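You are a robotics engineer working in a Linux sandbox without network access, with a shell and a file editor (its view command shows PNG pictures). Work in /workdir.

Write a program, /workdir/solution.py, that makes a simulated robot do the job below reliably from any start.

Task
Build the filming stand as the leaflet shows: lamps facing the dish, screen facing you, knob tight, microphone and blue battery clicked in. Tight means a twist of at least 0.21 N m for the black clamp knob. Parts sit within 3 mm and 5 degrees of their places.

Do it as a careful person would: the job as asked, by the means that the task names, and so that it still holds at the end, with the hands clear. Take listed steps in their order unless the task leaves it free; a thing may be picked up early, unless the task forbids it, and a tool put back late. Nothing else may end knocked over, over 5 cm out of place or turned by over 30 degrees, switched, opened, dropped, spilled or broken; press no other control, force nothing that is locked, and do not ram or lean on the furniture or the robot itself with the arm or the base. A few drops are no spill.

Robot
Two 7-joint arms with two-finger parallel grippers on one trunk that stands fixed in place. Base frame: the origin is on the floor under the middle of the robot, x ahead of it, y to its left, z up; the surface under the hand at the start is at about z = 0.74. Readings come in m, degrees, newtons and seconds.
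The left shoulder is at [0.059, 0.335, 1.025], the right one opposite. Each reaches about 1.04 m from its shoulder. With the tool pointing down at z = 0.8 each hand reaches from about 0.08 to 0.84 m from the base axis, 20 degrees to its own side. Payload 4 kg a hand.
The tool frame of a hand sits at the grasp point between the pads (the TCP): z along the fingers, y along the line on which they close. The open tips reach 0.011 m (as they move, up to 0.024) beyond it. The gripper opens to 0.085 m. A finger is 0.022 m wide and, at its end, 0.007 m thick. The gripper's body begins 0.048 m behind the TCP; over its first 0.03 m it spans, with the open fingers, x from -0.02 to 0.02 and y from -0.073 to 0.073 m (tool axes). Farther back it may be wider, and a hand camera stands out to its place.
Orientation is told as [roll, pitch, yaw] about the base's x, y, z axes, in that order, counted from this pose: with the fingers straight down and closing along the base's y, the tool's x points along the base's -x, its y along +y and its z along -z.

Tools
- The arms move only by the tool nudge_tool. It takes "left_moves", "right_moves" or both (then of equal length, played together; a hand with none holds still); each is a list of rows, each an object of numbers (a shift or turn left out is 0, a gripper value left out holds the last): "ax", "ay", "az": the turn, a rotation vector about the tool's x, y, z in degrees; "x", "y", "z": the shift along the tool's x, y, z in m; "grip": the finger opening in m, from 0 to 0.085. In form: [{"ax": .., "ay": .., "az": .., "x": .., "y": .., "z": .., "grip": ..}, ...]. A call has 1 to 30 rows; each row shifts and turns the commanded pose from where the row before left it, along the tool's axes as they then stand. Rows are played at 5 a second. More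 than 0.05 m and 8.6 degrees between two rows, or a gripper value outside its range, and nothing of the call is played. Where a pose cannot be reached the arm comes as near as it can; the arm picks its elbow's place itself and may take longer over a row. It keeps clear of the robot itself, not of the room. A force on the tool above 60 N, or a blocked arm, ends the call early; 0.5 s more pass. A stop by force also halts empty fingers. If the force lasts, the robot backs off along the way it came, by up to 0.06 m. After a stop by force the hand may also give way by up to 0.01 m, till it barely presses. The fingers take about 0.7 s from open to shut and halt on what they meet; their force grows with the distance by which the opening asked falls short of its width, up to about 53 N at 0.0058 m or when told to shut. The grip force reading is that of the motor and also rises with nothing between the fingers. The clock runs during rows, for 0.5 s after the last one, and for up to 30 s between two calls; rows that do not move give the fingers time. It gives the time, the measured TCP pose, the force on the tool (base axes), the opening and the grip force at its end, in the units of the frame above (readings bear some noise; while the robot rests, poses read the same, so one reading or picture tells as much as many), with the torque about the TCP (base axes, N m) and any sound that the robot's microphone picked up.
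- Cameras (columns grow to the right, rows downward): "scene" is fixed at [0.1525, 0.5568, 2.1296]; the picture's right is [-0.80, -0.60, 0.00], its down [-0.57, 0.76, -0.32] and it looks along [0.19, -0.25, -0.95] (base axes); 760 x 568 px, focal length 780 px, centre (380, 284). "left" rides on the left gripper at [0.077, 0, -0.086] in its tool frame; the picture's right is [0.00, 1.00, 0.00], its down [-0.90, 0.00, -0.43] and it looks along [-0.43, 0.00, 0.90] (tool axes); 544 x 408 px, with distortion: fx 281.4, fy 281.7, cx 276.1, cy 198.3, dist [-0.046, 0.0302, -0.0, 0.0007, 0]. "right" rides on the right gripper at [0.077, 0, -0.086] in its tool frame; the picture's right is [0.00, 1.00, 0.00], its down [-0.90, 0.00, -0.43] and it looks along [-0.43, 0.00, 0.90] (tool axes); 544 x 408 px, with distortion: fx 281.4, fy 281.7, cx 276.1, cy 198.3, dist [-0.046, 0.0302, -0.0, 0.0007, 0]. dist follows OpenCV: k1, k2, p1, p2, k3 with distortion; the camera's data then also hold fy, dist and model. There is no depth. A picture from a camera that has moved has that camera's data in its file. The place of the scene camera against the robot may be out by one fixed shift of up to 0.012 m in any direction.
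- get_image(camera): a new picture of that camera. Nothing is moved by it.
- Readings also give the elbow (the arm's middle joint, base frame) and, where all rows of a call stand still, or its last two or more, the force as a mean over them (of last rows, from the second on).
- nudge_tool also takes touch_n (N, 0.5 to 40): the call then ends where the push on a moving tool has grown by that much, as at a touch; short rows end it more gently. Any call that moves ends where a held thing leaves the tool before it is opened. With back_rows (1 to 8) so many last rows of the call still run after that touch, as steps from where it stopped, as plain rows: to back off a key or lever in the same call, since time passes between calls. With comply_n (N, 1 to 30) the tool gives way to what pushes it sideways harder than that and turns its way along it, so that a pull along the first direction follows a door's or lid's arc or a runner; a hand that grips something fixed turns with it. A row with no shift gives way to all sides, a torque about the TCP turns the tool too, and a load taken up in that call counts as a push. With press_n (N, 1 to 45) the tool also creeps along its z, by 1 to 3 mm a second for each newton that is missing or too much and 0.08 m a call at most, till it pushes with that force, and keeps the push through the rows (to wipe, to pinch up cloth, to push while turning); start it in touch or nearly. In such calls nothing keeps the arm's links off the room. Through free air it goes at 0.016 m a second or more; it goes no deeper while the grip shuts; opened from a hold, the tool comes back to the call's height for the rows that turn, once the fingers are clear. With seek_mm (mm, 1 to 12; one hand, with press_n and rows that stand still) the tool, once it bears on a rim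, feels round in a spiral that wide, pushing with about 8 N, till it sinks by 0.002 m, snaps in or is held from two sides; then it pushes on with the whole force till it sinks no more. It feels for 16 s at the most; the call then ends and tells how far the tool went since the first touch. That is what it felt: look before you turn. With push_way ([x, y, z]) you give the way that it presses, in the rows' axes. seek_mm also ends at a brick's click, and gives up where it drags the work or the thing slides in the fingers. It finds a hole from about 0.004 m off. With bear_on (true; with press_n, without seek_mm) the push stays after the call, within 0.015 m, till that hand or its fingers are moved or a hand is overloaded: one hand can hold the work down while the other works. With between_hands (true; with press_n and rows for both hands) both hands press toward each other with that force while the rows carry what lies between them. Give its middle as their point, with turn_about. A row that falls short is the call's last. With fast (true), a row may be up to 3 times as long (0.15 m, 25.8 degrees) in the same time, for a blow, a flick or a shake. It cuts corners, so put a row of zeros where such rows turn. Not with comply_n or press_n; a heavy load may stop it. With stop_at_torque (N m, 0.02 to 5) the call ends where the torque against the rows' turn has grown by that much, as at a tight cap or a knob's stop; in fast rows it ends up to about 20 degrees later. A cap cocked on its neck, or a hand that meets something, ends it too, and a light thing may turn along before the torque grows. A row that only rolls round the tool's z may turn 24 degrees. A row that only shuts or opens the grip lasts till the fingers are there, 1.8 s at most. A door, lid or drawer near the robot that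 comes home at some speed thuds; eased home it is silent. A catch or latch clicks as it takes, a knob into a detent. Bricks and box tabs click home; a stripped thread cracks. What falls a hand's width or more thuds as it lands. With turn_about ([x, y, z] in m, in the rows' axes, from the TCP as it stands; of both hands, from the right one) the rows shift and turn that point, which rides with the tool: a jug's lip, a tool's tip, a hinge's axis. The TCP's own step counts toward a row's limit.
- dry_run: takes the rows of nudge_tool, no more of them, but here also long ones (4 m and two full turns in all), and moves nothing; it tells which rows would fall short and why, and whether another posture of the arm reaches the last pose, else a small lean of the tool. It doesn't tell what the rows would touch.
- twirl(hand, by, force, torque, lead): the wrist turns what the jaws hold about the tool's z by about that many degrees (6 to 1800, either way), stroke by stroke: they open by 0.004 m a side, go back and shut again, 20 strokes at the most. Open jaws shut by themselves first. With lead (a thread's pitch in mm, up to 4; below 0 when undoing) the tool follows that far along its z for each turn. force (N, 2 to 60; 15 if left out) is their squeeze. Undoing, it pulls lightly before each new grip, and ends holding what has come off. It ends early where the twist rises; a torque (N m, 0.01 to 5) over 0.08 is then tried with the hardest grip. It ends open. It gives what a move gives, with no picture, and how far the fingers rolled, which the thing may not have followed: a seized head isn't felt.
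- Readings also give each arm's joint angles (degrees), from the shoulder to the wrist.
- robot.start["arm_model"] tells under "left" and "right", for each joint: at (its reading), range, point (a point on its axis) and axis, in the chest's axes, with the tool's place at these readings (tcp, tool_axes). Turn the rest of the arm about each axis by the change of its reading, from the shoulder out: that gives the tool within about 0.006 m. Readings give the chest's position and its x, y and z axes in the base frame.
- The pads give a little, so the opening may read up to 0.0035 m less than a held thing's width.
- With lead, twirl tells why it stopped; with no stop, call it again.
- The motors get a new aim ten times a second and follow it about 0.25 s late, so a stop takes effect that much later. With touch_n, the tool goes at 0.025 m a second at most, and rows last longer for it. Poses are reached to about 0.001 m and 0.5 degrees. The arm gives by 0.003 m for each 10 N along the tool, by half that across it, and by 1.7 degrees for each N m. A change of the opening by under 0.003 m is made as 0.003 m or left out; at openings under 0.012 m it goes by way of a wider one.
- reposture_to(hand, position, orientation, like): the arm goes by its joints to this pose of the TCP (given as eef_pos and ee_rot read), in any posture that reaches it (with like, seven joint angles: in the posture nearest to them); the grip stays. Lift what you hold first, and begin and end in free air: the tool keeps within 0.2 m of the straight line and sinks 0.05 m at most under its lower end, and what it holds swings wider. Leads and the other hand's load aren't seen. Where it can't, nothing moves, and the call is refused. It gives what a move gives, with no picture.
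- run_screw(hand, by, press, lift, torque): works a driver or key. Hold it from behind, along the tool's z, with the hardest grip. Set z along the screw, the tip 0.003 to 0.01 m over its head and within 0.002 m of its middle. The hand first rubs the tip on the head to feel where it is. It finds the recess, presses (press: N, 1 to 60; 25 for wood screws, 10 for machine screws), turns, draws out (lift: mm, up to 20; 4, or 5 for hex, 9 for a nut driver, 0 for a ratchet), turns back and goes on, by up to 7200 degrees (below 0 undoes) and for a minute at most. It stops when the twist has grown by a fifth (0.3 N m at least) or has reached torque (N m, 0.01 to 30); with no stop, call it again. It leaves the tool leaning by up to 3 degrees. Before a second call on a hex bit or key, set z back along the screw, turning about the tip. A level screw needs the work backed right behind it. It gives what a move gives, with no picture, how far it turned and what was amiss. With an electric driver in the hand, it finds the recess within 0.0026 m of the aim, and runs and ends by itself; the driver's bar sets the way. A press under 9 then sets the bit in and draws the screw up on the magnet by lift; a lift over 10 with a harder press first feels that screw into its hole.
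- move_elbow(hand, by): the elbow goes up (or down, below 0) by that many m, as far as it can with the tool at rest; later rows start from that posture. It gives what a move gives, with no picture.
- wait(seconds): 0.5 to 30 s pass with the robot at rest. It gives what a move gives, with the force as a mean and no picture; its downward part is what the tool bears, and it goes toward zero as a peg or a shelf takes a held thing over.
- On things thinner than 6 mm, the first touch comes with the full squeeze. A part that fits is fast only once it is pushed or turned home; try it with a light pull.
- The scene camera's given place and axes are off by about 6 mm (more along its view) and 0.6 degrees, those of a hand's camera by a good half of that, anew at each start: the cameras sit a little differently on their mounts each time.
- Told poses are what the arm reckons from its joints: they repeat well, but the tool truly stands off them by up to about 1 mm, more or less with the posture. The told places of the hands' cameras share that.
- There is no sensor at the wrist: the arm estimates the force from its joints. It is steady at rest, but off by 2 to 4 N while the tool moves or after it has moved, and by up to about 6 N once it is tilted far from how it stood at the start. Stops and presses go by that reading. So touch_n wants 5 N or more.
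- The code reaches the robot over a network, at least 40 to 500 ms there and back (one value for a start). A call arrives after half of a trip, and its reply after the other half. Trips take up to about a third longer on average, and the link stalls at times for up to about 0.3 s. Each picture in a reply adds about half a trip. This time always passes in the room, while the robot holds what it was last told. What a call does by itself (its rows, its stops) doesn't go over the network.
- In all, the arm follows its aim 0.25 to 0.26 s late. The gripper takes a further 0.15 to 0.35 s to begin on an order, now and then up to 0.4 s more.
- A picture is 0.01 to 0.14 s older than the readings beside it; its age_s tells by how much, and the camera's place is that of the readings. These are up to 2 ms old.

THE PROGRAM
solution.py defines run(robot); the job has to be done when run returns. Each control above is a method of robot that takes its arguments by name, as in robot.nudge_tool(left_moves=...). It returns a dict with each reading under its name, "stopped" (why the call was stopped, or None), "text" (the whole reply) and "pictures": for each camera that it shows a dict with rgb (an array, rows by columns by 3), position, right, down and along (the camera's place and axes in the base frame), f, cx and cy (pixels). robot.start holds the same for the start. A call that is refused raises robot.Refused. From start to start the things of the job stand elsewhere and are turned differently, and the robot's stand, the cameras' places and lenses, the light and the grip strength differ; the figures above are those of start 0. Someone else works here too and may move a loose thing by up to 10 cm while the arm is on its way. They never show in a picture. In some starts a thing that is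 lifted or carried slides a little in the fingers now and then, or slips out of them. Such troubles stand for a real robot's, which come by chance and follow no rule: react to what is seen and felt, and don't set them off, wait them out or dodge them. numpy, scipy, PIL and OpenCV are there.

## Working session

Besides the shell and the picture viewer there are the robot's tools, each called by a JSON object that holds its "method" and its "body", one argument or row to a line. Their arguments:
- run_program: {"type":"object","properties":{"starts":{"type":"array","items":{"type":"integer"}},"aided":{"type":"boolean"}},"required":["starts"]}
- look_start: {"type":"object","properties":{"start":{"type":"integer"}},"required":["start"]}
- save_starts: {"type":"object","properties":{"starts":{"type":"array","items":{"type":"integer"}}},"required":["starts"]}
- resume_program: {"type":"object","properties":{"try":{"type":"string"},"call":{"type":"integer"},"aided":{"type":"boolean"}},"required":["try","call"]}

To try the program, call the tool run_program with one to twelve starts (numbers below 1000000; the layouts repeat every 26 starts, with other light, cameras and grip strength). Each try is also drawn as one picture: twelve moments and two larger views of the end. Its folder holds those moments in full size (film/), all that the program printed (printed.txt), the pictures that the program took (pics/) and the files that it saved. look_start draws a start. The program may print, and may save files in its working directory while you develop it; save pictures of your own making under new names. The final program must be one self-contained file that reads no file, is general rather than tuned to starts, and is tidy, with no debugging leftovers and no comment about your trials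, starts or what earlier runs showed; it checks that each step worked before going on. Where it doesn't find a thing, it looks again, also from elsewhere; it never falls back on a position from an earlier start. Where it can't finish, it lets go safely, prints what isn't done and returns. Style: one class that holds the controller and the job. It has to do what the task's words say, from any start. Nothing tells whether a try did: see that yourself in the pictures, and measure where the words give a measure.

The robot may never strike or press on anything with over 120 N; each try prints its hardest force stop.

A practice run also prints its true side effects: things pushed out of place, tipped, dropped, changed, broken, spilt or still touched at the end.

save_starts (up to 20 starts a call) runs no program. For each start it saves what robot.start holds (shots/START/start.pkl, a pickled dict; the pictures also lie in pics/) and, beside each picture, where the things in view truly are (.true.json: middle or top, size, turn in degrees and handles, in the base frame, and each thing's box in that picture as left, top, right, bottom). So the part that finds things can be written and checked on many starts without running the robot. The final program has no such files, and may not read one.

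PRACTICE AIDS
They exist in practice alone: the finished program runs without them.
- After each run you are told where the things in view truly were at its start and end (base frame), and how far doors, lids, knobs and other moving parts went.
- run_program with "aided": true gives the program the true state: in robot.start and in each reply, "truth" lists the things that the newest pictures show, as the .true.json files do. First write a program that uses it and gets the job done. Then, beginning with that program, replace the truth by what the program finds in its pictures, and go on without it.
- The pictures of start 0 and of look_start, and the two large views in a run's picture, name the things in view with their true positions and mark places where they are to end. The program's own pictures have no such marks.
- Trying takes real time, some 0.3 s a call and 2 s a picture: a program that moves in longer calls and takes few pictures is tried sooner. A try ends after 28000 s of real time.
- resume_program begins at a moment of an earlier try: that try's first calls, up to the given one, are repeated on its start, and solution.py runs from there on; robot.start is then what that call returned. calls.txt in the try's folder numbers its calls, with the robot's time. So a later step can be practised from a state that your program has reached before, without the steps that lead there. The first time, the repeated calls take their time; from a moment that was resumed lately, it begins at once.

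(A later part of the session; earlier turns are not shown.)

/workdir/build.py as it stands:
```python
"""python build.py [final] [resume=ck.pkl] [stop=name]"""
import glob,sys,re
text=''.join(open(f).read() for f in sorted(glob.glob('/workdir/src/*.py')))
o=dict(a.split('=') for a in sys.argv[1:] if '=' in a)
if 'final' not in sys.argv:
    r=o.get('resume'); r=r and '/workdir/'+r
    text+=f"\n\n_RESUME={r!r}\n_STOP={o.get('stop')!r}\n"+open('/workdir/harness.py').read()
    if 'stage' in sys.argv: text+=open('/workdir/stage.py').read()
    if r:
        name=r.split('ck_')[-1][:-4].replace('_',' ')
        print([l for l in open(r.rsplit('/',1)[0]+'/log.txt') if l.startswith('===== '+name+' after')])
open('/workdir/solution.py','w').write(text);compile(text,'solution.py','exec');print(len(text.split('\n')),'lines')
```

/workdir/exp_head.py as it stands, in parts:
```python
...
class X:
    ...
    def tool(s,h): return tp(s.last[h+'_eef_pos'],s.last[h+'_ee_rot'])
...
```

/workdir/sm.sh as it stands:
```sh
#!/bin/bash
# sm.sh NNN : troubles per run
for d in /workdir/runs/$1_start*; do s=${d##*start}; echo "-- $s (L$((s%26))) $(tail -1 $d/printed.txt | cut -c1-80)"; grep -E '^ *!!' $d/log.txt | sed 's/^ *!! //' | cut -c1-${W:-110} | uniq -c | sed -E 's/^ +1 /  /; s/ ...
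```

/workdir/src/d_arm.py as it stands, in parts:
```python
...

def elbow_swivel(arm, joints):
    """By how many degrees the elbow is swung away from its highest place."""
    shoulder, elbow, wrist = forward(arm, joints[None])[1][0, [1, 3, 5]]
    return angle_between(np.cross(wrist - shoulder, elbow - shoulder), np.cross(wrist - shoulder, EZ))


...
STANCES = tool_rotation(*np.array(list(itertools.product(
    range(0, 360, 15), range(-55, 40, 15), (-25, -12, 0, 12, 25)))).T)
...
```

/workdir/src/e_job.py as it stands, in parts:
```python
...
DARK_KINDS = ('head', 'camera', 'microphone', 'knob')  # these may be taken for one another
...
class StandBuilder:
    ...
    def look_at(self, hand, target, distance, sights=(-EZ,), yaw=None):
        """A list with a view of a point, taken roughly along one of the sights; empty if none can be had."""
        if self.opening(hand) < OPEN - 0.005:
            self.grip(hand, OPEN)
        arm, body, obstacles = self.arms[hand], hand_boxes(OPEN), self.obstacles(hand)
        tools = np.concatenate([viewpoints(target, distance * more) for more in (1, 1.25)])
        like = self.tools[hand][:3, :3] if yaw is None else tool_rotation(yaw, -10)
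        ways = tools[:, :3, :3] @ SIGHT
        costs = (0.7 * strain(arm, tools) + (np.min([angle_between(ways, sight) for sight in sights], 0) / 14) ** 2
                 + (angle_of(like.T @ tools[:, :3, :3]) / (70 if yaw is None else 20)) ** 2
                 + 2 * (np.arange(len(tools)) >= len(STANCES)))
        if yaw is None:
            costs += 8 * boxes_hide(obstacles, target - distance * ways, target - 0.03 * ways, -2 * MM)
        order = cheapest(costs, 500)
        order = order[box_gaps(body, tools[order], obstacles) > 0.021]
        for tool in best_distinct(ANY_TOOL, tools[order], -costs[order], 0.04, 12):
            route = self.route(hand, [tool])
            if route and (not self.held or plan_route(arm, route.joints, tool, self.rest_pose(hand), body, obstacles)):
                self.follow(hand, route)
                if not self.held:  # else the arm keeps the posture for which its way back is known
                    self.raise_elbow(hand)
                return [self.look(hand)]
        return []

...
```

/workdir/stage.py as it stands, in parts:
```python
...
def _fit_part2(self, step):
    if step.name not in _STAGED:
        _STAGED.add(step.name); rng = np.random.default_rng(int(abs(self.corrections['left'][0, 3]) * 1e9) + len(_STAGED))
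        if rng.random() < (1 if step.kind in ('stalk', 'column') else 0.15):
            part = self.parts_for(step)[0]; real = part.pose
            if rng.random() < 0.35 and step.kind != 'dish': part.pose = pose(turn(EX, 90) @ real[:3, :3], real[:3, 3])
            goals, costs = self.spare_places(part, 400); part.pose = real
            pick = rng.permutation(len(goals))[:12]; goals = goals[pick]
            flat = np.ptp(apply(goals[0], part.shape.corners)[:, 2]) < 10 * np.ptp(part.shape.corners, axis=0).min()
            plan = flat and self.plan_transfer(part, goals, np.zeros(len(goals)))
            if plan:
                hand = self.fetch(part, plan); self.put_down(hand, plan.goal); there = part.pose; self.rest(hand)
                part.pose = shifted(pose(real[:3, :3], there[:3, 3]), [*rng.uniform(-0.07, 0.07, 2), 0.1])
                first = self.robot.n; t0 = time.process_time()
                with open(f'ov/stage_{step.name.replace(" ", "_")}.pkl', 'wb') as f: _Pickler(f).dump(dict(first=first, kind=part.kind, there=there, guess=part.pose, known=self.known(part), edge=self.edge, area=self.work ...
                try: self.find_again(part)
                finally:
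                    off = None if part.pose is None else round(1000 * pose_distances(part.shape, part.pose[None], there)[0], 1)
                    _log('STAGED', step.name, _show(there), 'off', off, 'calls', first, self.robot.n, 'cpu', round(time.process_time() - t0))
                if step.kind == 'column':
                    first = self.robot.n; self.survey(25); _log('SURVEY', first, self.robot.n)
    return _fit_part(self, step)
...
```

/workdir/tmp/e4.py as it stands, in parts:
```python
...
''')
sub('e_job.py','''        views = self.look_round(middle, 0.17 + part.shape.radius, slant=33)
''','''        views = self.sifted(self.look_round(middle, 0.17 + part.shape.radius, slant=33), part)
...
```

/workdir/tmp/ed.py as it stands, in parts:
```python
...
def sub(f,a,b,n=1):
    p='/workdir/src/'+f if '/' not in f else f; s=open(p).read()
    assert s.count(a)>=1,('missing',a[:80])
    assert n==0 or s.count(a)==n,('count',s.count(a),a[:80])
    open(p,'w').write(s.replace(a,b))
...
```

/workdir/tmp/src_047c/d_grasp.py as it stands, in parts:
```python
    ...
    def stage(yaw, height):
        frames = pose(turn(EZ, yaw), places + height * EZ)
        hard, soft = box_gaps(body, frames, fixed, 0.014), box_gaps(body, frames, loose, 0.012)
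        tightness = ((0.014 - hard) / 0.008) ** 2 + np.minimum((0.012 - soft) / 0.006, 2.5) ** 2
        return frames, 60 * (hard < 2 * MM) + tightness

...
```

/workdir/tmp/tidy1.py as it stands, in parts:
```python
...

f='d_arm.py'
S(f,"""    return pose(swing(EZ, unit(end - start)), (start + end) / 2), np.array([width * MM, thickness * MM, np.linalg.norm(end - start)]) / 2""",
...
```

```bash
cd /workdir && cp tmp/src_047c/d_arm.py src/d_arm.py && cd tmp && python - <<'E'
from ed import *
sub('d_arm.py','''def elbow_swivel(''','''def reach_across(arm, tools):
    """By how many degrees tool poses have an arm point across the chest, which swings its elbow toward the mast."""
    offset = tools[..., :3, 3] - np.linalg.norm(arm.tool[:3, 3] - arm.points[5]) * tools[..., :3, 2] - arm.points[1]
    return np.degrees(np.arctan2(-np.sign(arm.points[1, 1]) * offset[..., 1], offset[..., 0]))


def elbow_swivel(''')
sub('e_job.py','''                 + 2 * (np.arange(len(tools)) >= len(STANCES)))
''','''                 + (np.maximum(reach_across(arm, tools) - 59, 0) / 5) ** 2 + 2 * (np.arange(len(tools)) >= len(STANCES)))
''')
E
cd ..; export OMP_NUM_THREADS=1 OPENBLAS_NUM_THREADS=1; R=($(cd runs; ls -d 044_* 047_start27 045_start203 045_start187)); (python tmp/sim3.py ${R[@]:0:8} > tmp/simA.txt 2>&1 &  python tmp/sim3.py ${R[@]:8} > tmp/simB.txt 2>&1; wait); grep -hv "flip$\|is built" tmp/simA.txt tmp/simB.txt | cut -c1-420
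```

```text
== 044_start154 [0, 0, 3, 0, 2] clock 934 []
== 044_start155 [2, 0, 1, 0, 3] clock 869 ['lefsta[l0 x24]', 'leflam[r1 x17]', 'blubat[r>8 x57 l>10 SHORTlq6:grip SHORTlq6:shift_to x43]']
== 044_start156 [0, 0, 1, 0, 3] clock 882 ['lefsta[l0 x26]']
== 044_start158 [0, 0, 0, 1, 3] clock 762 ['leflam[r3 x25]', 'riglambat[r1 x11]']
== 044_start160 [0, 0, 1, 0, 3] clock 893 []
== 044_start162 [0, 0, 1, 1, 2] clock 856 ['leflambat[r2 x24]']
== 044_start167 [0, 0, 1, 0, 2] clock 784 []
== 044_start169 [0, 0, 1, 1, 3] clock 932 ['leflambat[l2 x26]']
SUM short,noview,repo,aside,pass [ 2  0  9  3 21] x [11.   24.18 27.95 32.   38.75 49.  ] gap [(0.1, 1), (0.13, 1), (0.16, 1), (0.2, 7)] bearing [(55, 97), (60, 40), (65, 12), (70, 1)]
== 044_start171 [4, 0, 2, 0, 4] clock 1002 ['powban[l>5 SHORTrq6:shift_to SHORTrq6:feel_to SHORTrq6:grip SHORTlq4:follow REPOSTURE x37]', 'lefsta[l0 x24]', 'leflambat[r3 x20]']
== 044_start173 [0, 1, 1, 0, 2] clock 929 ['mic[r6 NOVIEW]']
== 044_start176 [0, 0, 2, 0, 3] clock 952 ['riglam[r2 x24]', 'leflambat[l2 x24]']
== 044_start178 [0, 1, 2, 0, 2] clock 868 ['lefsta[l0 x24]', 'mic[r7 NOVIEW]', 'blubat[r>7 REPOSTURE x24 l>6 x57]']
== 045_start187 [0, 0, 2, 1, 2] clock 916 ['lefsta[l0 x24]', 'col[l0 x25]']
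== 045_start203 [0, 1, 0, 0, 4] clock 792 ['win[r5 EDGE NOVIEW]']
== 047_start27 [0, 0, 2, 1, 4] clock 971 ['lefsta[l0 x24]']
SUM short,noview,repo,aside,pass [ 4  3 11  2 21] x [20. 24. 24. 30. 33. 43.] gap [(0.1, 0), (0.13, 0), (0.16, 0), (0.2, 14)] bearing [(55, 128), (60, 55), (65, 6), (70, 1)]
```

```bash
cd /workdir/tmp && python - <<'E'
from ed import *
sub('e_job.py','''                 + (np.maximum(reach_across(arm, tools) - 59, 0) / 5) ** 2 + 2 * (np.arange(len(tools)) >= len(STANCES)))
''','''                 + (np.maximum(reach_across(arm, tools) - 56, 0) / 5) ** 2
                 + 2 * (np.arange(len(tools)) >= len(STANCES)))
''')
sub('/workdir/stage.py',"(1 if step.kind in ('stalk', 'column') else 0.15)","(0.8 if step.kind in ('stalk', 'column') else 0.3 if step.kind in DARK_KINDS else 0.08)")
E
cd .. && awk 'length>120' src/*.py; python build.py stage
```

```text
3118 lines
```

{"method": "run_program", "body": {
  "starts": [29,33,70,73,157,161,167,179,55,62]
}}

```text
start 29: the program ran to its end; ended at 3036 s after 1428 calls; force stops 0; side effects: none; picture: runs/048_start29/film.png
truly, at the start (base frame, m): camera stand base middle [0.668, 0.08, 0.772], turned -90.0 degrees; small tasting dish middle [0.487, 0.265, 0.763], turned -64.0 degrees; white reflector card middle [0.668, 0.465, 0.79], turned -90.0 degrees; blue monitor middle [0.668, 0.31, 0.807], turned -90.0 degrees; white power bank middle [0.802, 0.561, 0.782], turned -31.0 degrees; square column middle [0.748, 0.495, 0.843], turned -90.0 degrees; red boom middle [0.582, 0.437, 0.766], turned -14.0 degrees; small black camera middle [0.615, -0.449, 0.76], turned 156.0 degrees; orange windshield middle [0.564, -0.455, 0.759], turned -169.0 degrees;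 lamp stalk middle [0.748, 0.41, 0.795], turned -90.0 degrees; grey lamp head middle [0.552, -0.104, 0.775], turned -128.0 degrees; yellow lamp battery middle [0.783, -0.408, 0.76], turned -58.0 degrees; lamp diffuser middle [0.734, -0.134, 0.781], turned -86.0 degrees; lamp stalk middle [0.748, 0.35, 0.795], turned -90.0 degrees; grey lamp head middle [0.449, -0.292, 0.77], turned -118.0 degrees; yellow lamp battery middle [0.487, -0.185, 0.77], turned -149.0 degrees
truly, at the end (base frame, m): camera stand base middle [0.549, 0.075, 0.772], turned -90.0 degrees; small tasting dish middle [0.518, 0.075, 0.768], turned 5.0 degrees; white reflector card middle [0.573, 0.075, 0.795], turned -90.0 degrees; blue monitor middle [0.621, 0.152, 0.812], turned -90.0 degrees; white power bank middle [0.62, -0.003, 0.797], turned -90.0 degrees; square column middle [0.618, 0.075, 0.848], turned -1.0 degrees; red boom middle [0.585, 0.075, 0.917], turned -91.0 degrees; small black camera middle [0.563, -0.157, 0.773], turned 91.0 degrees; orange windshield middle [0.664, 0.075, 0.972], turned -121.0 degrees; grey lamp head middle [0.519, -0.022, 0.85], turned 180.0 degrees; yellow lamp battery middle [0.519, -0.027, 0.873], turned 0.0 degrees; lamp diffuser middle [0.518, -0.009, 0.86], turned 180.0 degrees; grey lamp head middle [0.519, 0.172, 0.85], turned 0.0 degrees; yellow lamp battery middle [0.519, 0.177, 0.873], turned 180.0 degrees; lamp diffuser middle [0.519, 0.159, 0.86], turned -180.0 degrees; black clamp knob middle [0.618, 0.075, 0.943], turned 2.0 degrees
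reflector card: the left hand did not arrive: it fell short
reflector card: the card is not as it was
right lamp: the head is not as it was
blue battery: the blue battery did not click
blue battery: the blue battery is not home
gave up on the blue battery
Not done: blue battery
troubles=14 calls=1428 t=3036 real=3643 cpu=230

start 33: the program ran to its end; ended at 1622 s after 811 calls; force stops 0; side effects: none; picture: runs/048_start33/film.png
truly, at the start (base frame, m): camera stand base middle [0.647, 0.043, 0.772], turned -90.0 degrees; small tasting dish middle [0.49, 0.232, 0.763], turned -94.0 degrees; white reflector card middle [0.668, 0.415, 0.79], turned -90.0 degrees; blue monitor middle [0.668, 0.26, 0.807], turned -90.0 degrees; white power bank middle [0.748, 0.225, 0.792], turned -90.0 degrees; square column middle [0.748, 0.445, 0.843], turned -90.0 degrees; red boom middle [0.542, 0.467, 0.766], turned 83.0 degrees; small black camera middle [0.617, -0.415, 0.774], turned -155.0 degrees; orange windshield middle [0.695, -0.438, 0.768], turned 19.0 degrees; lamp stalk middle [0.748, 0.36, 0.795], turned -90.0 degrees; grey lamp head middle [0.614, -0.207, 0.775], turned 101.0 degrees; yellow lamp battery middle [0.762, -0.301, 0.77], turned 78.0 degrees; lamp diffuser middle [0.735, -0.195, 0.781], turned -90.0 degrees; lamp stalk middle [0.748, 0.3, 0.795], turned -90.0 degrees; grey lamp head middle [0.477, -0.307, 0.775], turned 107.0 degrees; yellow lamp battery middle [0.779, -0.349, 0.77], turned 69.0 degrees
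truly, at the end (base frame, m): camera stand base middle [0.548, 0.027, 0.772], turned -91.0 degrees; small tasting dish middle [0.517, 0.028, 0.768], turned -170.0 degrees; white reflector card middle [0.574, 0.027, 0.795], turned -91.0 degrees; blue monitor middle [0.621, 0.104, 0.812], turned -91.0 degrees; white power bank middle [0.619, -0.052, 0.797], turned -91.0 degrees; square column middle [0.617, 0.026, 0.848], turned -91.0 degrees; red boom middle [0.584, 0.026, 0.917], turned -91.0 degrees; small black camera middle [0.516, 0.027, 0.929], turned -91.0 degrees; orange windshield middle [0.662, 0.025, 0.973], turned 136.0 degrees; grey lamp head middle [0.517, -0.069, 0.85], turned 180.0 degrees; yellow lamp battery middle [0.517, -0.074, 0.873], turned 0.0 degrees; lamp diffuser middle [0.516, -0.057, 0.86], turned 180.0 degrees; grey lamp head middle [0.52, 0.124, 0.85], turned -2.0 degrees; yellow lamp battery middle [0.52, 0.129, 0.873], turned 178.0 degrees; lamp diffuser middle [0.52, 0.112, 0.86], turned -2.0 degrees; black clamp knob middle [0.616, 0.025, 0.943], turned 68.0 degrees
camera: the camera is not as it was
The filming stand is built.
troubles=2 calls=811 t=1622 real=1947 cpu=159

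start 70: the program ran to its end; ended at 2011 s after 912 calls; force stops 0; side effects: none; picture: runs/048_start70/film.png
truly, at the start (base frame, m): camera stand base middle [0.618, 0.032, 0.772], turned -92.0 degrees; small tasting dish middle [0.439, 0.187, 0.763], turned 162.0 degrees; white reflector card middle [0.618, 0.415, 0.79], turned -90.0 degrees; blue monitor middle [0.618, 0.26, 0.807], turned -90.0 degrees; white power bank middle [0.808, 0.299, 0.75], turned -95.0 degrees; square column middle [0.698, 0.445, 0.843], turned -90.0 degrees; red boom middle [0.502, 0.462, 0.766], turned 154.0 degrees; small black camera middle [0.585, -0.5, 0.76], turned 157.0 degrees; orange windshield middle [0.443, -0.198, 0.768], turned -165.0 degrees; lamp stalk middle [0.698, 0.36, 0.795], turned -90.0 degrees; grey lamp head middle [0.413, -0.101, 0.771], turned -43.0 degrees; yellow lamp battery middle [0.471, -0.355, 0.77], turned 67.0 degrees; lamp diffuser middle [0.693, -0.18, 0.781], turned -90.0 degrees; lamp stalk middle [0.698, 0.3, 0.795], turned -90.0 degrees; grey lamp head middle [0.772, -0.466, 0.758], turned -112.0 degrees; yellow lamp battery middle [0.45, -0.28, 0.77], turned 98.0 degrees
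truly, at the end (base frame, m): camera stand base middle [0.55, 0.026, 0.772], turned -90.0 degrees; small tasting dish middle [0.521, 0.026, 0.768], turned -134.0 degrees; white reflector card middle [0.578, 0.026, 0.795], turned -90.0 degrees; blue monitor middle [0.622, 0.104, 0.812], turned -90.0 degrees; white power bank middle [0.621, -0.052, 0.797], turned 90.0 degrees; square column middle [0.619, 0.026, 0.848], turned 90.0 degrees; red boom middle [0.586, 0.027, 0.917], turned -90.0 degrees; small black camera middle [0.519, 0.027, 0.929], turned -91.0 degrees; orange windshield middle [0.665, 0.026, 0.973], turned 131.0 degrees; grey lamp head middle [0.521, 0.123, 0.85], turned 0.0 degrees; yellow lamp battery middle [0.519, -0.076, 0.873], turned -2.0 degrees; lamp diffuser middle [0.519, -0.058, 0.86], turned -2.0 degrees; grey lamp head middle [0.519, -0.071, 0.85], turned 178.0 degrees; yellow lamp battery middle [0.521, 0.128, 0.873], turned 179.0 degrees; lamp diffuser middle [0.521, 0.111, 0.86], turned 180.0 degrees; black clamp knob middle [0.619, 0.026, 0.943], turned 63.0 degrees
dish: the dish has turned in the left hand
the dish slipped out of the left hand
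camera: the camera slipped out of the right hand
camera: the camera slipped out of the right hand
the right hand did not arrive: stopped in row 3 (right hand): the held thing left the tool; the commanded pose
blue battery: the blue battery did not click
The filming stand is built.
troubles=7 calls=912 t=2011 real=2334 cpu=166

start 73: the program ran to its end; ended at 1507 s after 745 calls; force stops 0; side effects: none; picture: runs/048_start73/film.png
truly, at the start (base frame, m): camera stand base middle [0.512, 0.024, 0.772], turned -92.0 degrees; small tasting dish middle [0.386, 0.232, 0.763], turned -171.0 degrees; white reflector card middle [0.568, 0.415, 0.79], turned -90.0 degrees; blue monitor middle [0.568, 0.26, 0.807], turned -90.0 degrees; white power bank middle [0.754, 0.29, 0.75], turned -127.0 degrees; square column middle [0.648, 0.445, 0.843], turned -90.0 degrees; red boom middle [0.473, 0.373, 0.766], turned -180.0 degrees; small black camera middle [0.541, -0.234, 0.774], turned -59.0 degrees; orange windshield middle [0.671, -0.482, 0.755], turned -12.0 degrees; lamp stalk middle [0.648, 0.36, 0.795], turned -90.0 degrees; grey lamp head middle [0.406, -0.155, 0.775], turned -33.0 degrees; yellow lamp battery middle [0.734, -0.214, 0.746], turned 118.0 degrees; lamp diffuser middle [0.643, -0.18, 0.781], turned -90.0 degrees; lamp stalk middle [0.648, 0.3, 0.795], turned -90.0 degrees; grey lamp head middle [0.585, -0.462, 0.771], turned -144.0 degrees; yellow lamp battery middle [0.424, -0.276, 0.77], turned -43.0 degrees
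truly, at the end (base frame, m): camera stand base middle [0.512, 0.024, 0.772], turned -92.0 degrees; small tasting dish middle [0.483, 0.025, 0.768], turned 120.0 degrees; white reflector card middle [0.538, 0.024, 0.795], turned -92.0 degrees; blue monitor middle [0.587, 0.099, 0.812], turned -93.0 degrees; white power bank middle [0.581, -0.057, 0.797], turned 88.0 degrees; square column middle [0.582, 0.021, 0.848], turned -2.0 degrees; red boom middle [0.548, 0.023, 0.917], turned -93.0 degrees; small black camera middle [0.48, 0.026, 0.929], turned -93.0 degrees; orange windshield middle [0.627, 0.02, 0.973], turned -19.0 degrees; grey lamp head middle [0.486, 0.122, 0.85], turned -3.0 degrees; yellow lamp battery middle [0.478, -0.076, 0.873], turned 177.0 degrees; lamp diffuser middle [0.479, -0.059, 0.86], turned -3.0 degrees; grey lamp head middle [0.478, -0.071, 0.85], turned 177.0 degrees; yellow lamp battery middle [0.486, 0.127, 0.873], turned -4.0 degrees; lamp diffuser middle [0.485, 0.11, 0.86], turned -3.0 degrees; black clamp knob middle [0.581, 0.021, 0.943], turned -65.0 degrees
blue battery: the right arm has no room to unwind
the right arm has no room to unwind
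blue battery: the right arm has no room to unwind
the right arm has no room to unwind
blue battery: the right arm has no room to unwind
the right arm has no room to unwind
Not done: blue battery
troubles=22 calls=745 t=1506 real=1856 cpu=143

start 157: the program ran to its end; ended at 1771 s after 857 calls; force stops 0; side effects: none; picture: runs/048_start157/film.png
truly, at the start (base frame, m): camera stand base middle [0.433, 0.077, 0.772], turned 7.0 degrees; small tasting dish middle [0.347, 0.257, 0.763], turned 82.0 degrees; white reflector card middle [0.519, 0.468, 0.79], turned -94.0 degrees; blue monitor middle [0.508, 0.314, 0.807], turned -94.0 degrees; white power bank middle [0.681, 0.346, 0.75], turned 89.0 degrees; square column middle [0.6, 0.493, 0.843], turned -94.0 degrees; red boom middle [0.437, 0.429, 0.766], turned -175.0 degrees; small black camera middle [0.442, -0.183, 0.773], turned 171.0 degrees; orange windshield middle [0.504, -0.41, 0.762], turned 34.0 degrees; lamp stalk middle [0.595, 0.408, 0.795], turned -94.0 degrees; grey lamp head middle [0.33, -0.17, 0.775], turned -5.0 degrees; yellow lamp battery middle [0.479, -0.048, 0.746], turned 1.0 degrees; lamp diffuser middle [0.593, -0.13, 0.781], turned -90.0 degrees; lamp stalk middle [0.591, 0.348, 0.795], turned -94.0 degrees; grey lamp head middle [0.364, -0.23, 0.775], turned 162.0 degrees; yellow lamp battery middle [0.62, -0.193, 0.77], turned -105.0 degrees
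truly, at the end (base frame, m): camera stand base middle [0.463, 0.102, 0.772], turned -90.0 degrees; small tasting dish middle [0.433, 0.102, 0.768], turned 58.0 degrees; white reflector card middle [0.491, 0.102, 0.795], turned -90.0 degrees; blue monitor middle [0.534, 0.18, 0.812], turned -90.0 degrees; white power bank middle [0.535, 0.025, 0.797], turned -90.0 degrees; square column middle [0.532, 0.103, 0.848], turned -90.0 degrees; red boom middle [0.499, 0.104, 0.917], turned -90.0 degrees; small black camera middle [0.431, 0.103, 0.929], turned 90.0 degrees; orange windshield middle [0.577, 0.105, 0.973], turned 121.0 degrees; lamp stalk middle [0.433, 0.002, 0.8], turned -90.0 degrees; grey lamp head middle [0.432, 0.199, 0.85], turned -1.0 degrees; yellow lamp battery middle [0.434, 0.001, 0.873], turned 1.0 degrees; lamp diffuser middle [0.432, 0.186, 0.86], turned -1.0 degrees; grey lamp head middle [0.433, 0.005, 0.85], turned -179.0 degrees; yellow lamp battery middle [0.433, 0.204, 0.873], turned 179.0 degrees; lamp diffuser middle [0.433, 0.018, 0.86], turned -179.0 degrees
blue battery: the blue battery did not click
The filming stand is built.
troubles=2 calls=857 t=1771 real=2140 cpu=166

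start 161: the program ran to its end; ended at 1598 s after 796 calls; force stops 0; side effects: none; picture: runs/048_start161/film.png
truly, at the start (base frame, m): camera stand base middle [0.572, 0.072, 0.772], turned -92.0 degrees; small tasting dish middle [0.458, 0.259, 0.763], turned 65.0 degrees; white reflector card middle [0.568, 0.465, 0.79], turned -90.0 degrees; blue monitor middle [0.568, 0.31, 0.807], turned -90.0 degrees; white power bank middle [0.648, 0.275, 0.792], turned -90.0 degrees; square column middle [0.648, 0.495, 0.843], turned -90.0 degrees; red boom middle [0.466, 0.42, 0.766], turned -23.0 degrees; small black camera middle [0.352, -0.414, 0.766], turned -158.0 degrees; orange windshield middle [0.651, -0.288, 0.768], turned 170.0 degrees; lamp stalk middle [0.648, 0.41, 0.795], turned -90.0 degrees; grey lamp head middle [0.396, -0.127, 0.775], turned -179.0 degrees; yellow lamp battery middle [0.496, -0.428, 0.755], turned -95.0 degrees; lamp diffuser middle [0.636, -0.133, 0.781], turned -89.0 degrees; lamp stalk middle [0.648, 0.35, 0.795], turned -90.0 degrees; grey lamp head middle [0.582, -0.364, 0.775], turned -118.0 degrees; yellow lamp battery middle [0.593, -0.236, 0.77], turned -44.0 degrees
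truly, at the end (base frame, m): camera stand base middle [0.524, 0.073, 0.772], turned -91.0 degrees; small tasting dish middle [0.493, 0.073, 0.768], turned 5.0 degrees; white reflector card middle [0.551, 0.072, 0.795], turned -91.0 degrees; blue monitor middle [0.597, 0.149, 0.812], turned -91.0 degrees; white power bank middle [0.594, -0.007, 0.797], turned -91.0 degrees; square column middle [0.593, 0.072, 0.848], turned -91.0 degrees; red boom middle [0.56, 0.073, 0.917], turned -91.0 degrees; small black camera middle [0.492, 0.074, 0.929], turned -91.0 degrees; orange windshield middle [0.638, 0.072, 0.973], turned 128.0 degrees; lamp stalk middle [0.492, -0.027, 0.8], turned -1.0 degrees; grey lamp head middle [0.496, 0.17, 0.85], turned -1.0 degrees; yellow lamp battery middle [0.492, -0.029, 0.873], turned 178.0 degrees; lamp diffuser middle [0.492, -0.011, 0.86], turned -1.0 degrees; grey lamp head middle [0.492, -0.024, 0.85], turned 179.0 degrees; yellow lamp battery middle [0.496, 0.175, 0.873], turned 179.0 degrees; lamp diffuser middle [0.495, 0.157, 0.86], turned 179.0 degrees
left lamp: the head is not as it was
blue battery: the blue battery did not click
The filming stand is built.
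troubles=3 calls=796 t=1598 real=1990 cpu=154

start 167: the program ran to its end; ended at 2004 s after 816 calls; force stops 0; side effects: none; picture: runs/048_start167/film.png
truly, at the start (base frame, m): camera stand base middle [0.536, 0.081, 0.772], turned -87.0 degrees; small tasting dish middle [0.35, 0.251, 0.763], turned 163.0 degrees; white reflector card middle [0.518, 0.465, 0.79], turned -90.0 degrees; blue monitor middle [0.518, 0.31, 0.807], turned -90.0 degrees; white power bank middle [0.504, 0.242, 0.792], turned 13.0 degrees; square column middle [0.598, 0.495, 0.843], turned -90.0 degrees; red boom middle [0.456, 0.412, 0.766], turned 6.0 degrees; small black camera middle [0.513, -0.27, 0.774], turned -83.0 degrees; orange windshield middle [0.397, -0.244, 0.768], turned -112.0 degrees; lamp stalk middle [0.598, 0.41, 0.795], turned -90.0 degrees; grey lamp head middle [0.592, -0.388, 0.775], turned -54.0 degrees; yellow lamp battery middle [0.539, -0.167, 0.77], turned -125.0 degrees; lamp diffuser middle [0.593, -0.143, 0.781], turned -88.0 degrees; lamp stalk middle [0.598, 0.35, 0.795], turned -90.0 degrees; grey lamp head middle [0.353, -0.096, 0.775], turned -180.0 degrees; yellow lamp battery middle [0.431, -0.406, 0.77], turned 117.0 degrees
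truly, at the end (base frame, m): camera stand base middle [0.536, 0.08, 0.772], turned -87.0 degrees; small tasting dish middle [0.507, 0.078, 0.768], turned 83.0 degrees; white reflector card middle [0.563, 0.082, 0.795], turned -87.0 degrees; blue monitor middle [0.604, 0.162, 0.812], turned -87.0 degrees; white power bank middle [0.613, 0.007, 0.797], turned 93.0 degrees; square column middle [0.606, 0.084, 0.848], turned -87.0 degrees; red boom middle [0.572, 0.083, 0.917], turned -87.0 degrees; small black camera middle [0.504, 0.078, 0.929], turned 93.0 degrees; orange windshield middle [0.651, 0.086, 0.973], turned 7.0 degrees; lamp stalk middle [0.512, -0.021, 0.8], turned 93.0 degrees; grey lamp head middle [0.512, -0.018, 0.85], turned -177.0 degrees; lamp diffuser middle [0.502, 0.163, 0.86], turned 3.0 degrees; grey lamp head middle [0.502, 0.175, 0.85], turned 3.0 degrees; yellow lamp battery middle [0.513, -0.022, 0.873], turned 3.0 degrees; lamp diffuser middle [0.512, -0.005, 0.86], turned -177.0 degrees; black clamp knob middle [0.605, 0.084, 0.943], turned 143.0 degrees
right lamp: the head slipped out of the right hand
blue battery: the blue battery did not click
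The filming stand is built.
troubles=3 calls=816 t=2004 real=2289 cpu=152

start 179: the program ran to its end; ended at 1652 s after 785 calls; force stops 0; side effects: none; picture: runs/048_start179/film.png
truly, at the start (base frame, m): camera stand base middle [0.668, -0.02, 0.772], turned -90.0 degrees; small tasting dish middle [0.5, 0.138, 0.763], turned 98.0 degrees; white reflector card middle [0.664, 0.361, 0.79], turned -92.0 degrees; blue monitor middle [0.658, 0.206, 0.807], turned -92.0 degrees; white power bank middle [0.838, 0.359, 0.755], turned -49.0 degrees; square column middle [0.745, 0.388, 0.843], turned -92.0 degrees; red boom middle [0.567, 0.322, 0.766], turned 178.0 degrees; small black camera middle [0.866, -0.311, 0.76], turned 90.0 degrees; orange windshield middle [0.461, -0.151, 0.758], turned 127.0 degrees; lamp stalk middle [0.742, 0.303, 0.795], turned -92.0 degrees; grey lamp head middle [0.531, -0.187, 0.775], turned 28.0 degrees; yellow lamp battery middle [0.628, -0.21, 0.77], turned 180.0 degrees; lamp diffuser middle [0.745, -0.224, 0.781], turned -90.0 degrees; lamp stalk middle [0.739, 0.243, 0.795], turned -92.0 degrees; grey lamp head middle [0.456, -0.41, 0.771], turned -170.0 degrees; yellow lamp battery middle [0.476, -0.525, 0.755], turned 159.0 degrees
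truly, at the end (base frame, m): camera stand base middle [0.589, -0.027, 0.772], turned -89.0 degrees; small tasting dish middle [0.56, -0.028, 0.768], turned 174.0 degrees; white reflector card middle [0.615, -0.027, 0.795], turned -89.0 degrees; blue monitor middle [0.66, 0.052, 0.812], turned -89.0 degrees; white power bank middle [0.662, -0.104, 0.797], turned -89.0 degrees; square column middle [0.659, -0.026, 0.848], turned -89.0 degrees; red boom middle [0.626, -0.027, 0.917], turned -89.0 degrees; small black camera middle [0.558, -0.029, 0.929], turned -89.0 degrees; orange windshield middle [0.705, -0.027, 0.973], turned 62.0 degrees; grey lamp head middle [0.558, 0.069, 0.85], turned 0.0 degrees; yellow lamp battery middle [0.558, 0.075, 0.873], turned -180.0 degrees; lamp diffuser middle [0.561, -0.112, 0.86], turned 1.0 degrees; grey lamp head middle [0.561, -0.124, 0.85], turned -179.0 degrees; yellow lamp battery middle [0.561, -0.129, 0.873], turned 1.0 degrees; lamp diffuser middle [0.558, 0.057, 0.86], turned -180.0 degrees; black clamp knob middle [0.658, -0.027, 0.943], turned 24.0 degrees
The filming stand is built.
troubles=1 calls=785 t=1652 real=2033 cpu=148

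start 55: the program ran to its end; ended at 1850 s after 724 calls; force stops 0; side effects: none; picture: runs/048_start55/film.png
truly, at the start (base frame, m): camera stand base middle [0.668, 0.08, 0.772], turned -90.0 degrees; small tasting dish middle [0.487, 0.265, 0.763], turned -64.0 degrees; white reflector card middle [0.668, 0.465, 0.79], turned -90.0 degrees; blue monitor middle [0.668, 0.31, 0.807], turned -90.0 degrees; white power bank middle [0.802, 0.561, 0.782], turned -31.0 degrees; square column middle [0.748, 0.495, 0.843], turned -90.0 degrees; red boom middle [0.582, 0.437, 0.766], turned -14.0 degrees; small black camera middle [0.615, -0.449, 0.76], turned 156.0 degrees; orange windshield middle [0.565, -0.455, 0.759], turned -169.0 degrees; lamp stalk middle [0.748, 0.41, 0.795], turned -90.0 degrees; grey lamp head middle [0.552, -0.104, 0.775], turned -128.0 degrees; yellow lamp battery middle [0.783, -0.408, 0.76], turned -58.0 degrees; lamp diffuser middle [0.734, -0.134, 0.781], turned -86.0 degrees; lamp stalk middle [0.748, 0.35, 0.795], turned -90.0 degrees; grey lamp head middle [0.449, -0.292, 0.77], turned -118.0 degrees; yellow lamp battery middle [0.487, -0.185, 0.77], turned -149.0 degrees
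truly, at the end (base frame, m): camera stand base middle [0.548, 0.075, 0.772], turned -90.0 degrees; small tasting dish middle [0.518, 0.075, 0.768], turned -131.0 degrees; white reflector card middle [0.574, 0.075, 0.795], turned -91.0 degrees; blue monitor middle [0.62, 0.153, 0.812], turned -90.0 degrees; white power bank middle [0.619, -0.003, 0.797], turned -90.0 degrees; square column middle [0.617, 0.075, 0.848], turned -90.0 degrees; red boom middle [0.584, 0.076, 0.917], turned -91.0 degrees; small black camera middle [0.516, 0.077, 0.929], turned 89.0 degrees; orange windshield middle [0.662, 0.075, 0.973], turned 117.0 degrees; lamp stalk middle [0.517, -0.024, 0.8], turned -90.0 degrees; grey lamp head middle [0.519, 0.172, 0.85], turned 1.0 degrees; yellow lamp battery middle [0.517, -0.025, 0.873], turned 0.0 degrees; lamp diffuser middle [0.517, -0.009, 0.86], turned 0.0 degrees; grey lamp head middle [0.517, -0.021, 0.85], turned 180.0 degrees; yellow lamp battery middle [0.519, 0.177, 0.873], turned -179.0 degrees; lamp diffuser middle [0.519, 0.16, 0.86], turned -179.0 degrees
windshield: the windshield is not as it was
blue battery: the blue battery did not click
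The filming stand is built.
troubles=3 calls=724 t=1850 real=2212 cpu=145

start 62: the program ran to its end; ended at 1891 s after 877 calls; force stops 0; side effects: none; picture: runs/048_start62/film.png
truly, at the start (base frame, m): camera stand base middle [0.505, -0.007, 0.772], turned 171.0 degrees; small tasting dish middle [0.423, 0.19, 0.763], turned -90.0 degrees; white reflector card middle [0.568, 0.365, 0.79], turned -90.0 degrees; blue monitor middle [0.568, 0.21, 0.807], turned -90.0 degrees; white power bank middle [0.498, 0.178, 0.792], turned 0.0 degrees; square column middle [0.648, 0.395, 0.843], turned -90.0 degrees; red boom middle [0.473, 0.323, 0.766], turned -180.0 degrees; small black camera middle [0.43, -0.307, 0.773], turned -147.0 degrees; orange windshield middle [0.622, -0.493, 0.768], turned 72.0 degrees; lamp stalk middle [0.648, 0.31, 0.795], turned -90.0 degrees; grey lamp head middle [0.724, -0.29, 0.771], turned 35.0 degrees; yellow lamp battery middle [0.444, -0.477, 0.77], turned 57.0 degrees; lamp diffuser middle [0.655, -0.243, 0.781], turned -92.0 degrees; lamp stalk middle [0.648, 0.25, 0.795], turned -90.0 degrees; grey lamp head middle [0.552, -0.278, 0.775], turned -19.0 degrees; yellow lamp battery middle [0.468, -0.19, 0.77], turned -17.0 degrees
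truly, at the end (base frame, m): camera stand base middle [0.505, -0.024, 0.772], turned -90.0 degrees; small tasting dish middle [0.475, -0.024, 0.768], turned -94.0 degrees; white reflector card middle [0.529, -0.024, 0.795], turned -90.0 degrees; blue monitor middle [0.577, 0.053, 0.812], turned -90.0 degrees; white power bank middle [0.576, -0.103, 0.797], turned -90.0 degrees; square column middle [0.574, -0.025, 0.848], turned 180.0 degrees; red boom middle [0.541, -0.025, 0.917], turned -90.0 degrees; small black camera middle [0.474, -0.025, 0.929], turned -90.0 degrees; orange windshield middle [0.619, -0.027, 0.973], turned 32.0 degrees; grey lamp head middle [0.474, -0.12, 0.85], turned 179.0 degrees; yellow lamp battery middle [0.476, 0.078, 0.873], turned 180.0 degrees; lamp diffuser middle [0.474, -0.108, 0.86], turned 179.0 degrees; grey lamp head middle [0.475, 0.073, 0.85], turned 0.0 degrees; yellow lamp battery middle [0.474, -0.125, 0.873], turned 179.0 degrees; lamp diffuser middle [0.476, 0.061, 0.86], turned 180.0 degrees; black clamp knob middle [0.573, -0.026, 0.943], turned -18.0 degrees
left lamp: the left hand did not arrive: it fell short
left lamp: the head is not as it was
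The filming stand is built.
troubles=3 calls=877 t=1891 real=2155 cpu=156
```

```bash
cd /workdir && ls && ls runs | tail -30 && ./sm.sh 048 | head -60
```

```text
base_explore.py
build.py
data
dev.py
exp_head.py
fitdims.py
harness.py
lg.sh
mkexp.py
pics
raw.sh
runs
shots
sm.sh
solution.py
src
stage.py
start0
tmp
tr.sh
util.py
046_start179
046_start180
046_start182
046_start184
046_start186
046_start198
046_start200
046_start211
046_start215
046_start217
047_start27
047_start29
047_start31
047_start33
047_start35
047_start64
047_start67
047_start70
047_start73
047_start75
048_start157
048_start161
048_start167
048_start179
048_start29
048_start33
048_start55
048_start62
048_start70
048_start73
-- 157 (L1) troubles=2 calls=857 t=1771 real=2140 cpu=166
  blue battery: the blue battery did not click
  The filming stand is built.
-- 161 (L5) troubles=3 calls=796 t=1598 real=1990 cpu=154
  left lamp: the head is not as it was
  blue battery: the blue battery did not click
  The filming stand is built.
-- 167 (L11) troubles=3 calls=816 t=2004 real=2289 cpu=152
  right lamp: the head slipped out of the right hand
  blue battery: the blue battery did not click
  The filming stand is built.
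-- 179 (L23) troubles=1 calls=785 t=1652 real=2033 cpu=148
  The filming stand is built.
-- 29 (L3) troubles=14 calls=1428 t=3036 real=3643 cpu=230
  reflector card: the left hand did not arrive: it fell short
  reflector card: the card is not as it was
  right lamp: the head is not as it was
  blue battery: the blue battery did not click
  blue battery: the blue battery is not home
  blue battery: the blue battery does not go into its seat
  blue battery: there is no way for the right hand
  blue battery: the blue battery does not go into its seat
-- 33 (L7) troubles=2 calls=811 t=1622 real=1947 cpu=159
  camera: the camera is not as it was
  The filming stand is built.
-- 55 (L3) troubles=3 calls=724 t=1850 real=2212 cpu=145
  windshield: the windshield is not as it was
  blue battery: the blue battery did not click
  The filming stand is built.
-- 62 (L10) troubles=3 calls=877 t=1891 real=2155 cpu=156
  left lamp: the left hand did not arrive: it fell short
  left lamp: the head is not as it was
  The filming stand is built.
-- 70 (L18) troubles=7 calls=912 t=2011 real=2334 cpu=166
  dish: the dish has turned in the left hand
  the dish slipped out of the left hand
  2x camera: the camera slipped out of the right hand
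  the right hand did not arrive: stopped in row 3 (right hand): the held thing left the tool; the commanded pose
  blue battery: the blue battery did not click
  The filming stand is built.
-- 73 (L21) troubles=22 calls=745 t=1506 real=1856 cpu=143
  blue battery: the right arm has no room to unwind
  the right arm has no room to unwind
  blue battery: the right arm has no room to unwind
  the right arm has no room to unwind
  blue battery: the right arm has no room to unwind
  the right arm has no room to unwind
  blue battery: the right arm has no room to unwind
  the right arm has no room to unwind
```

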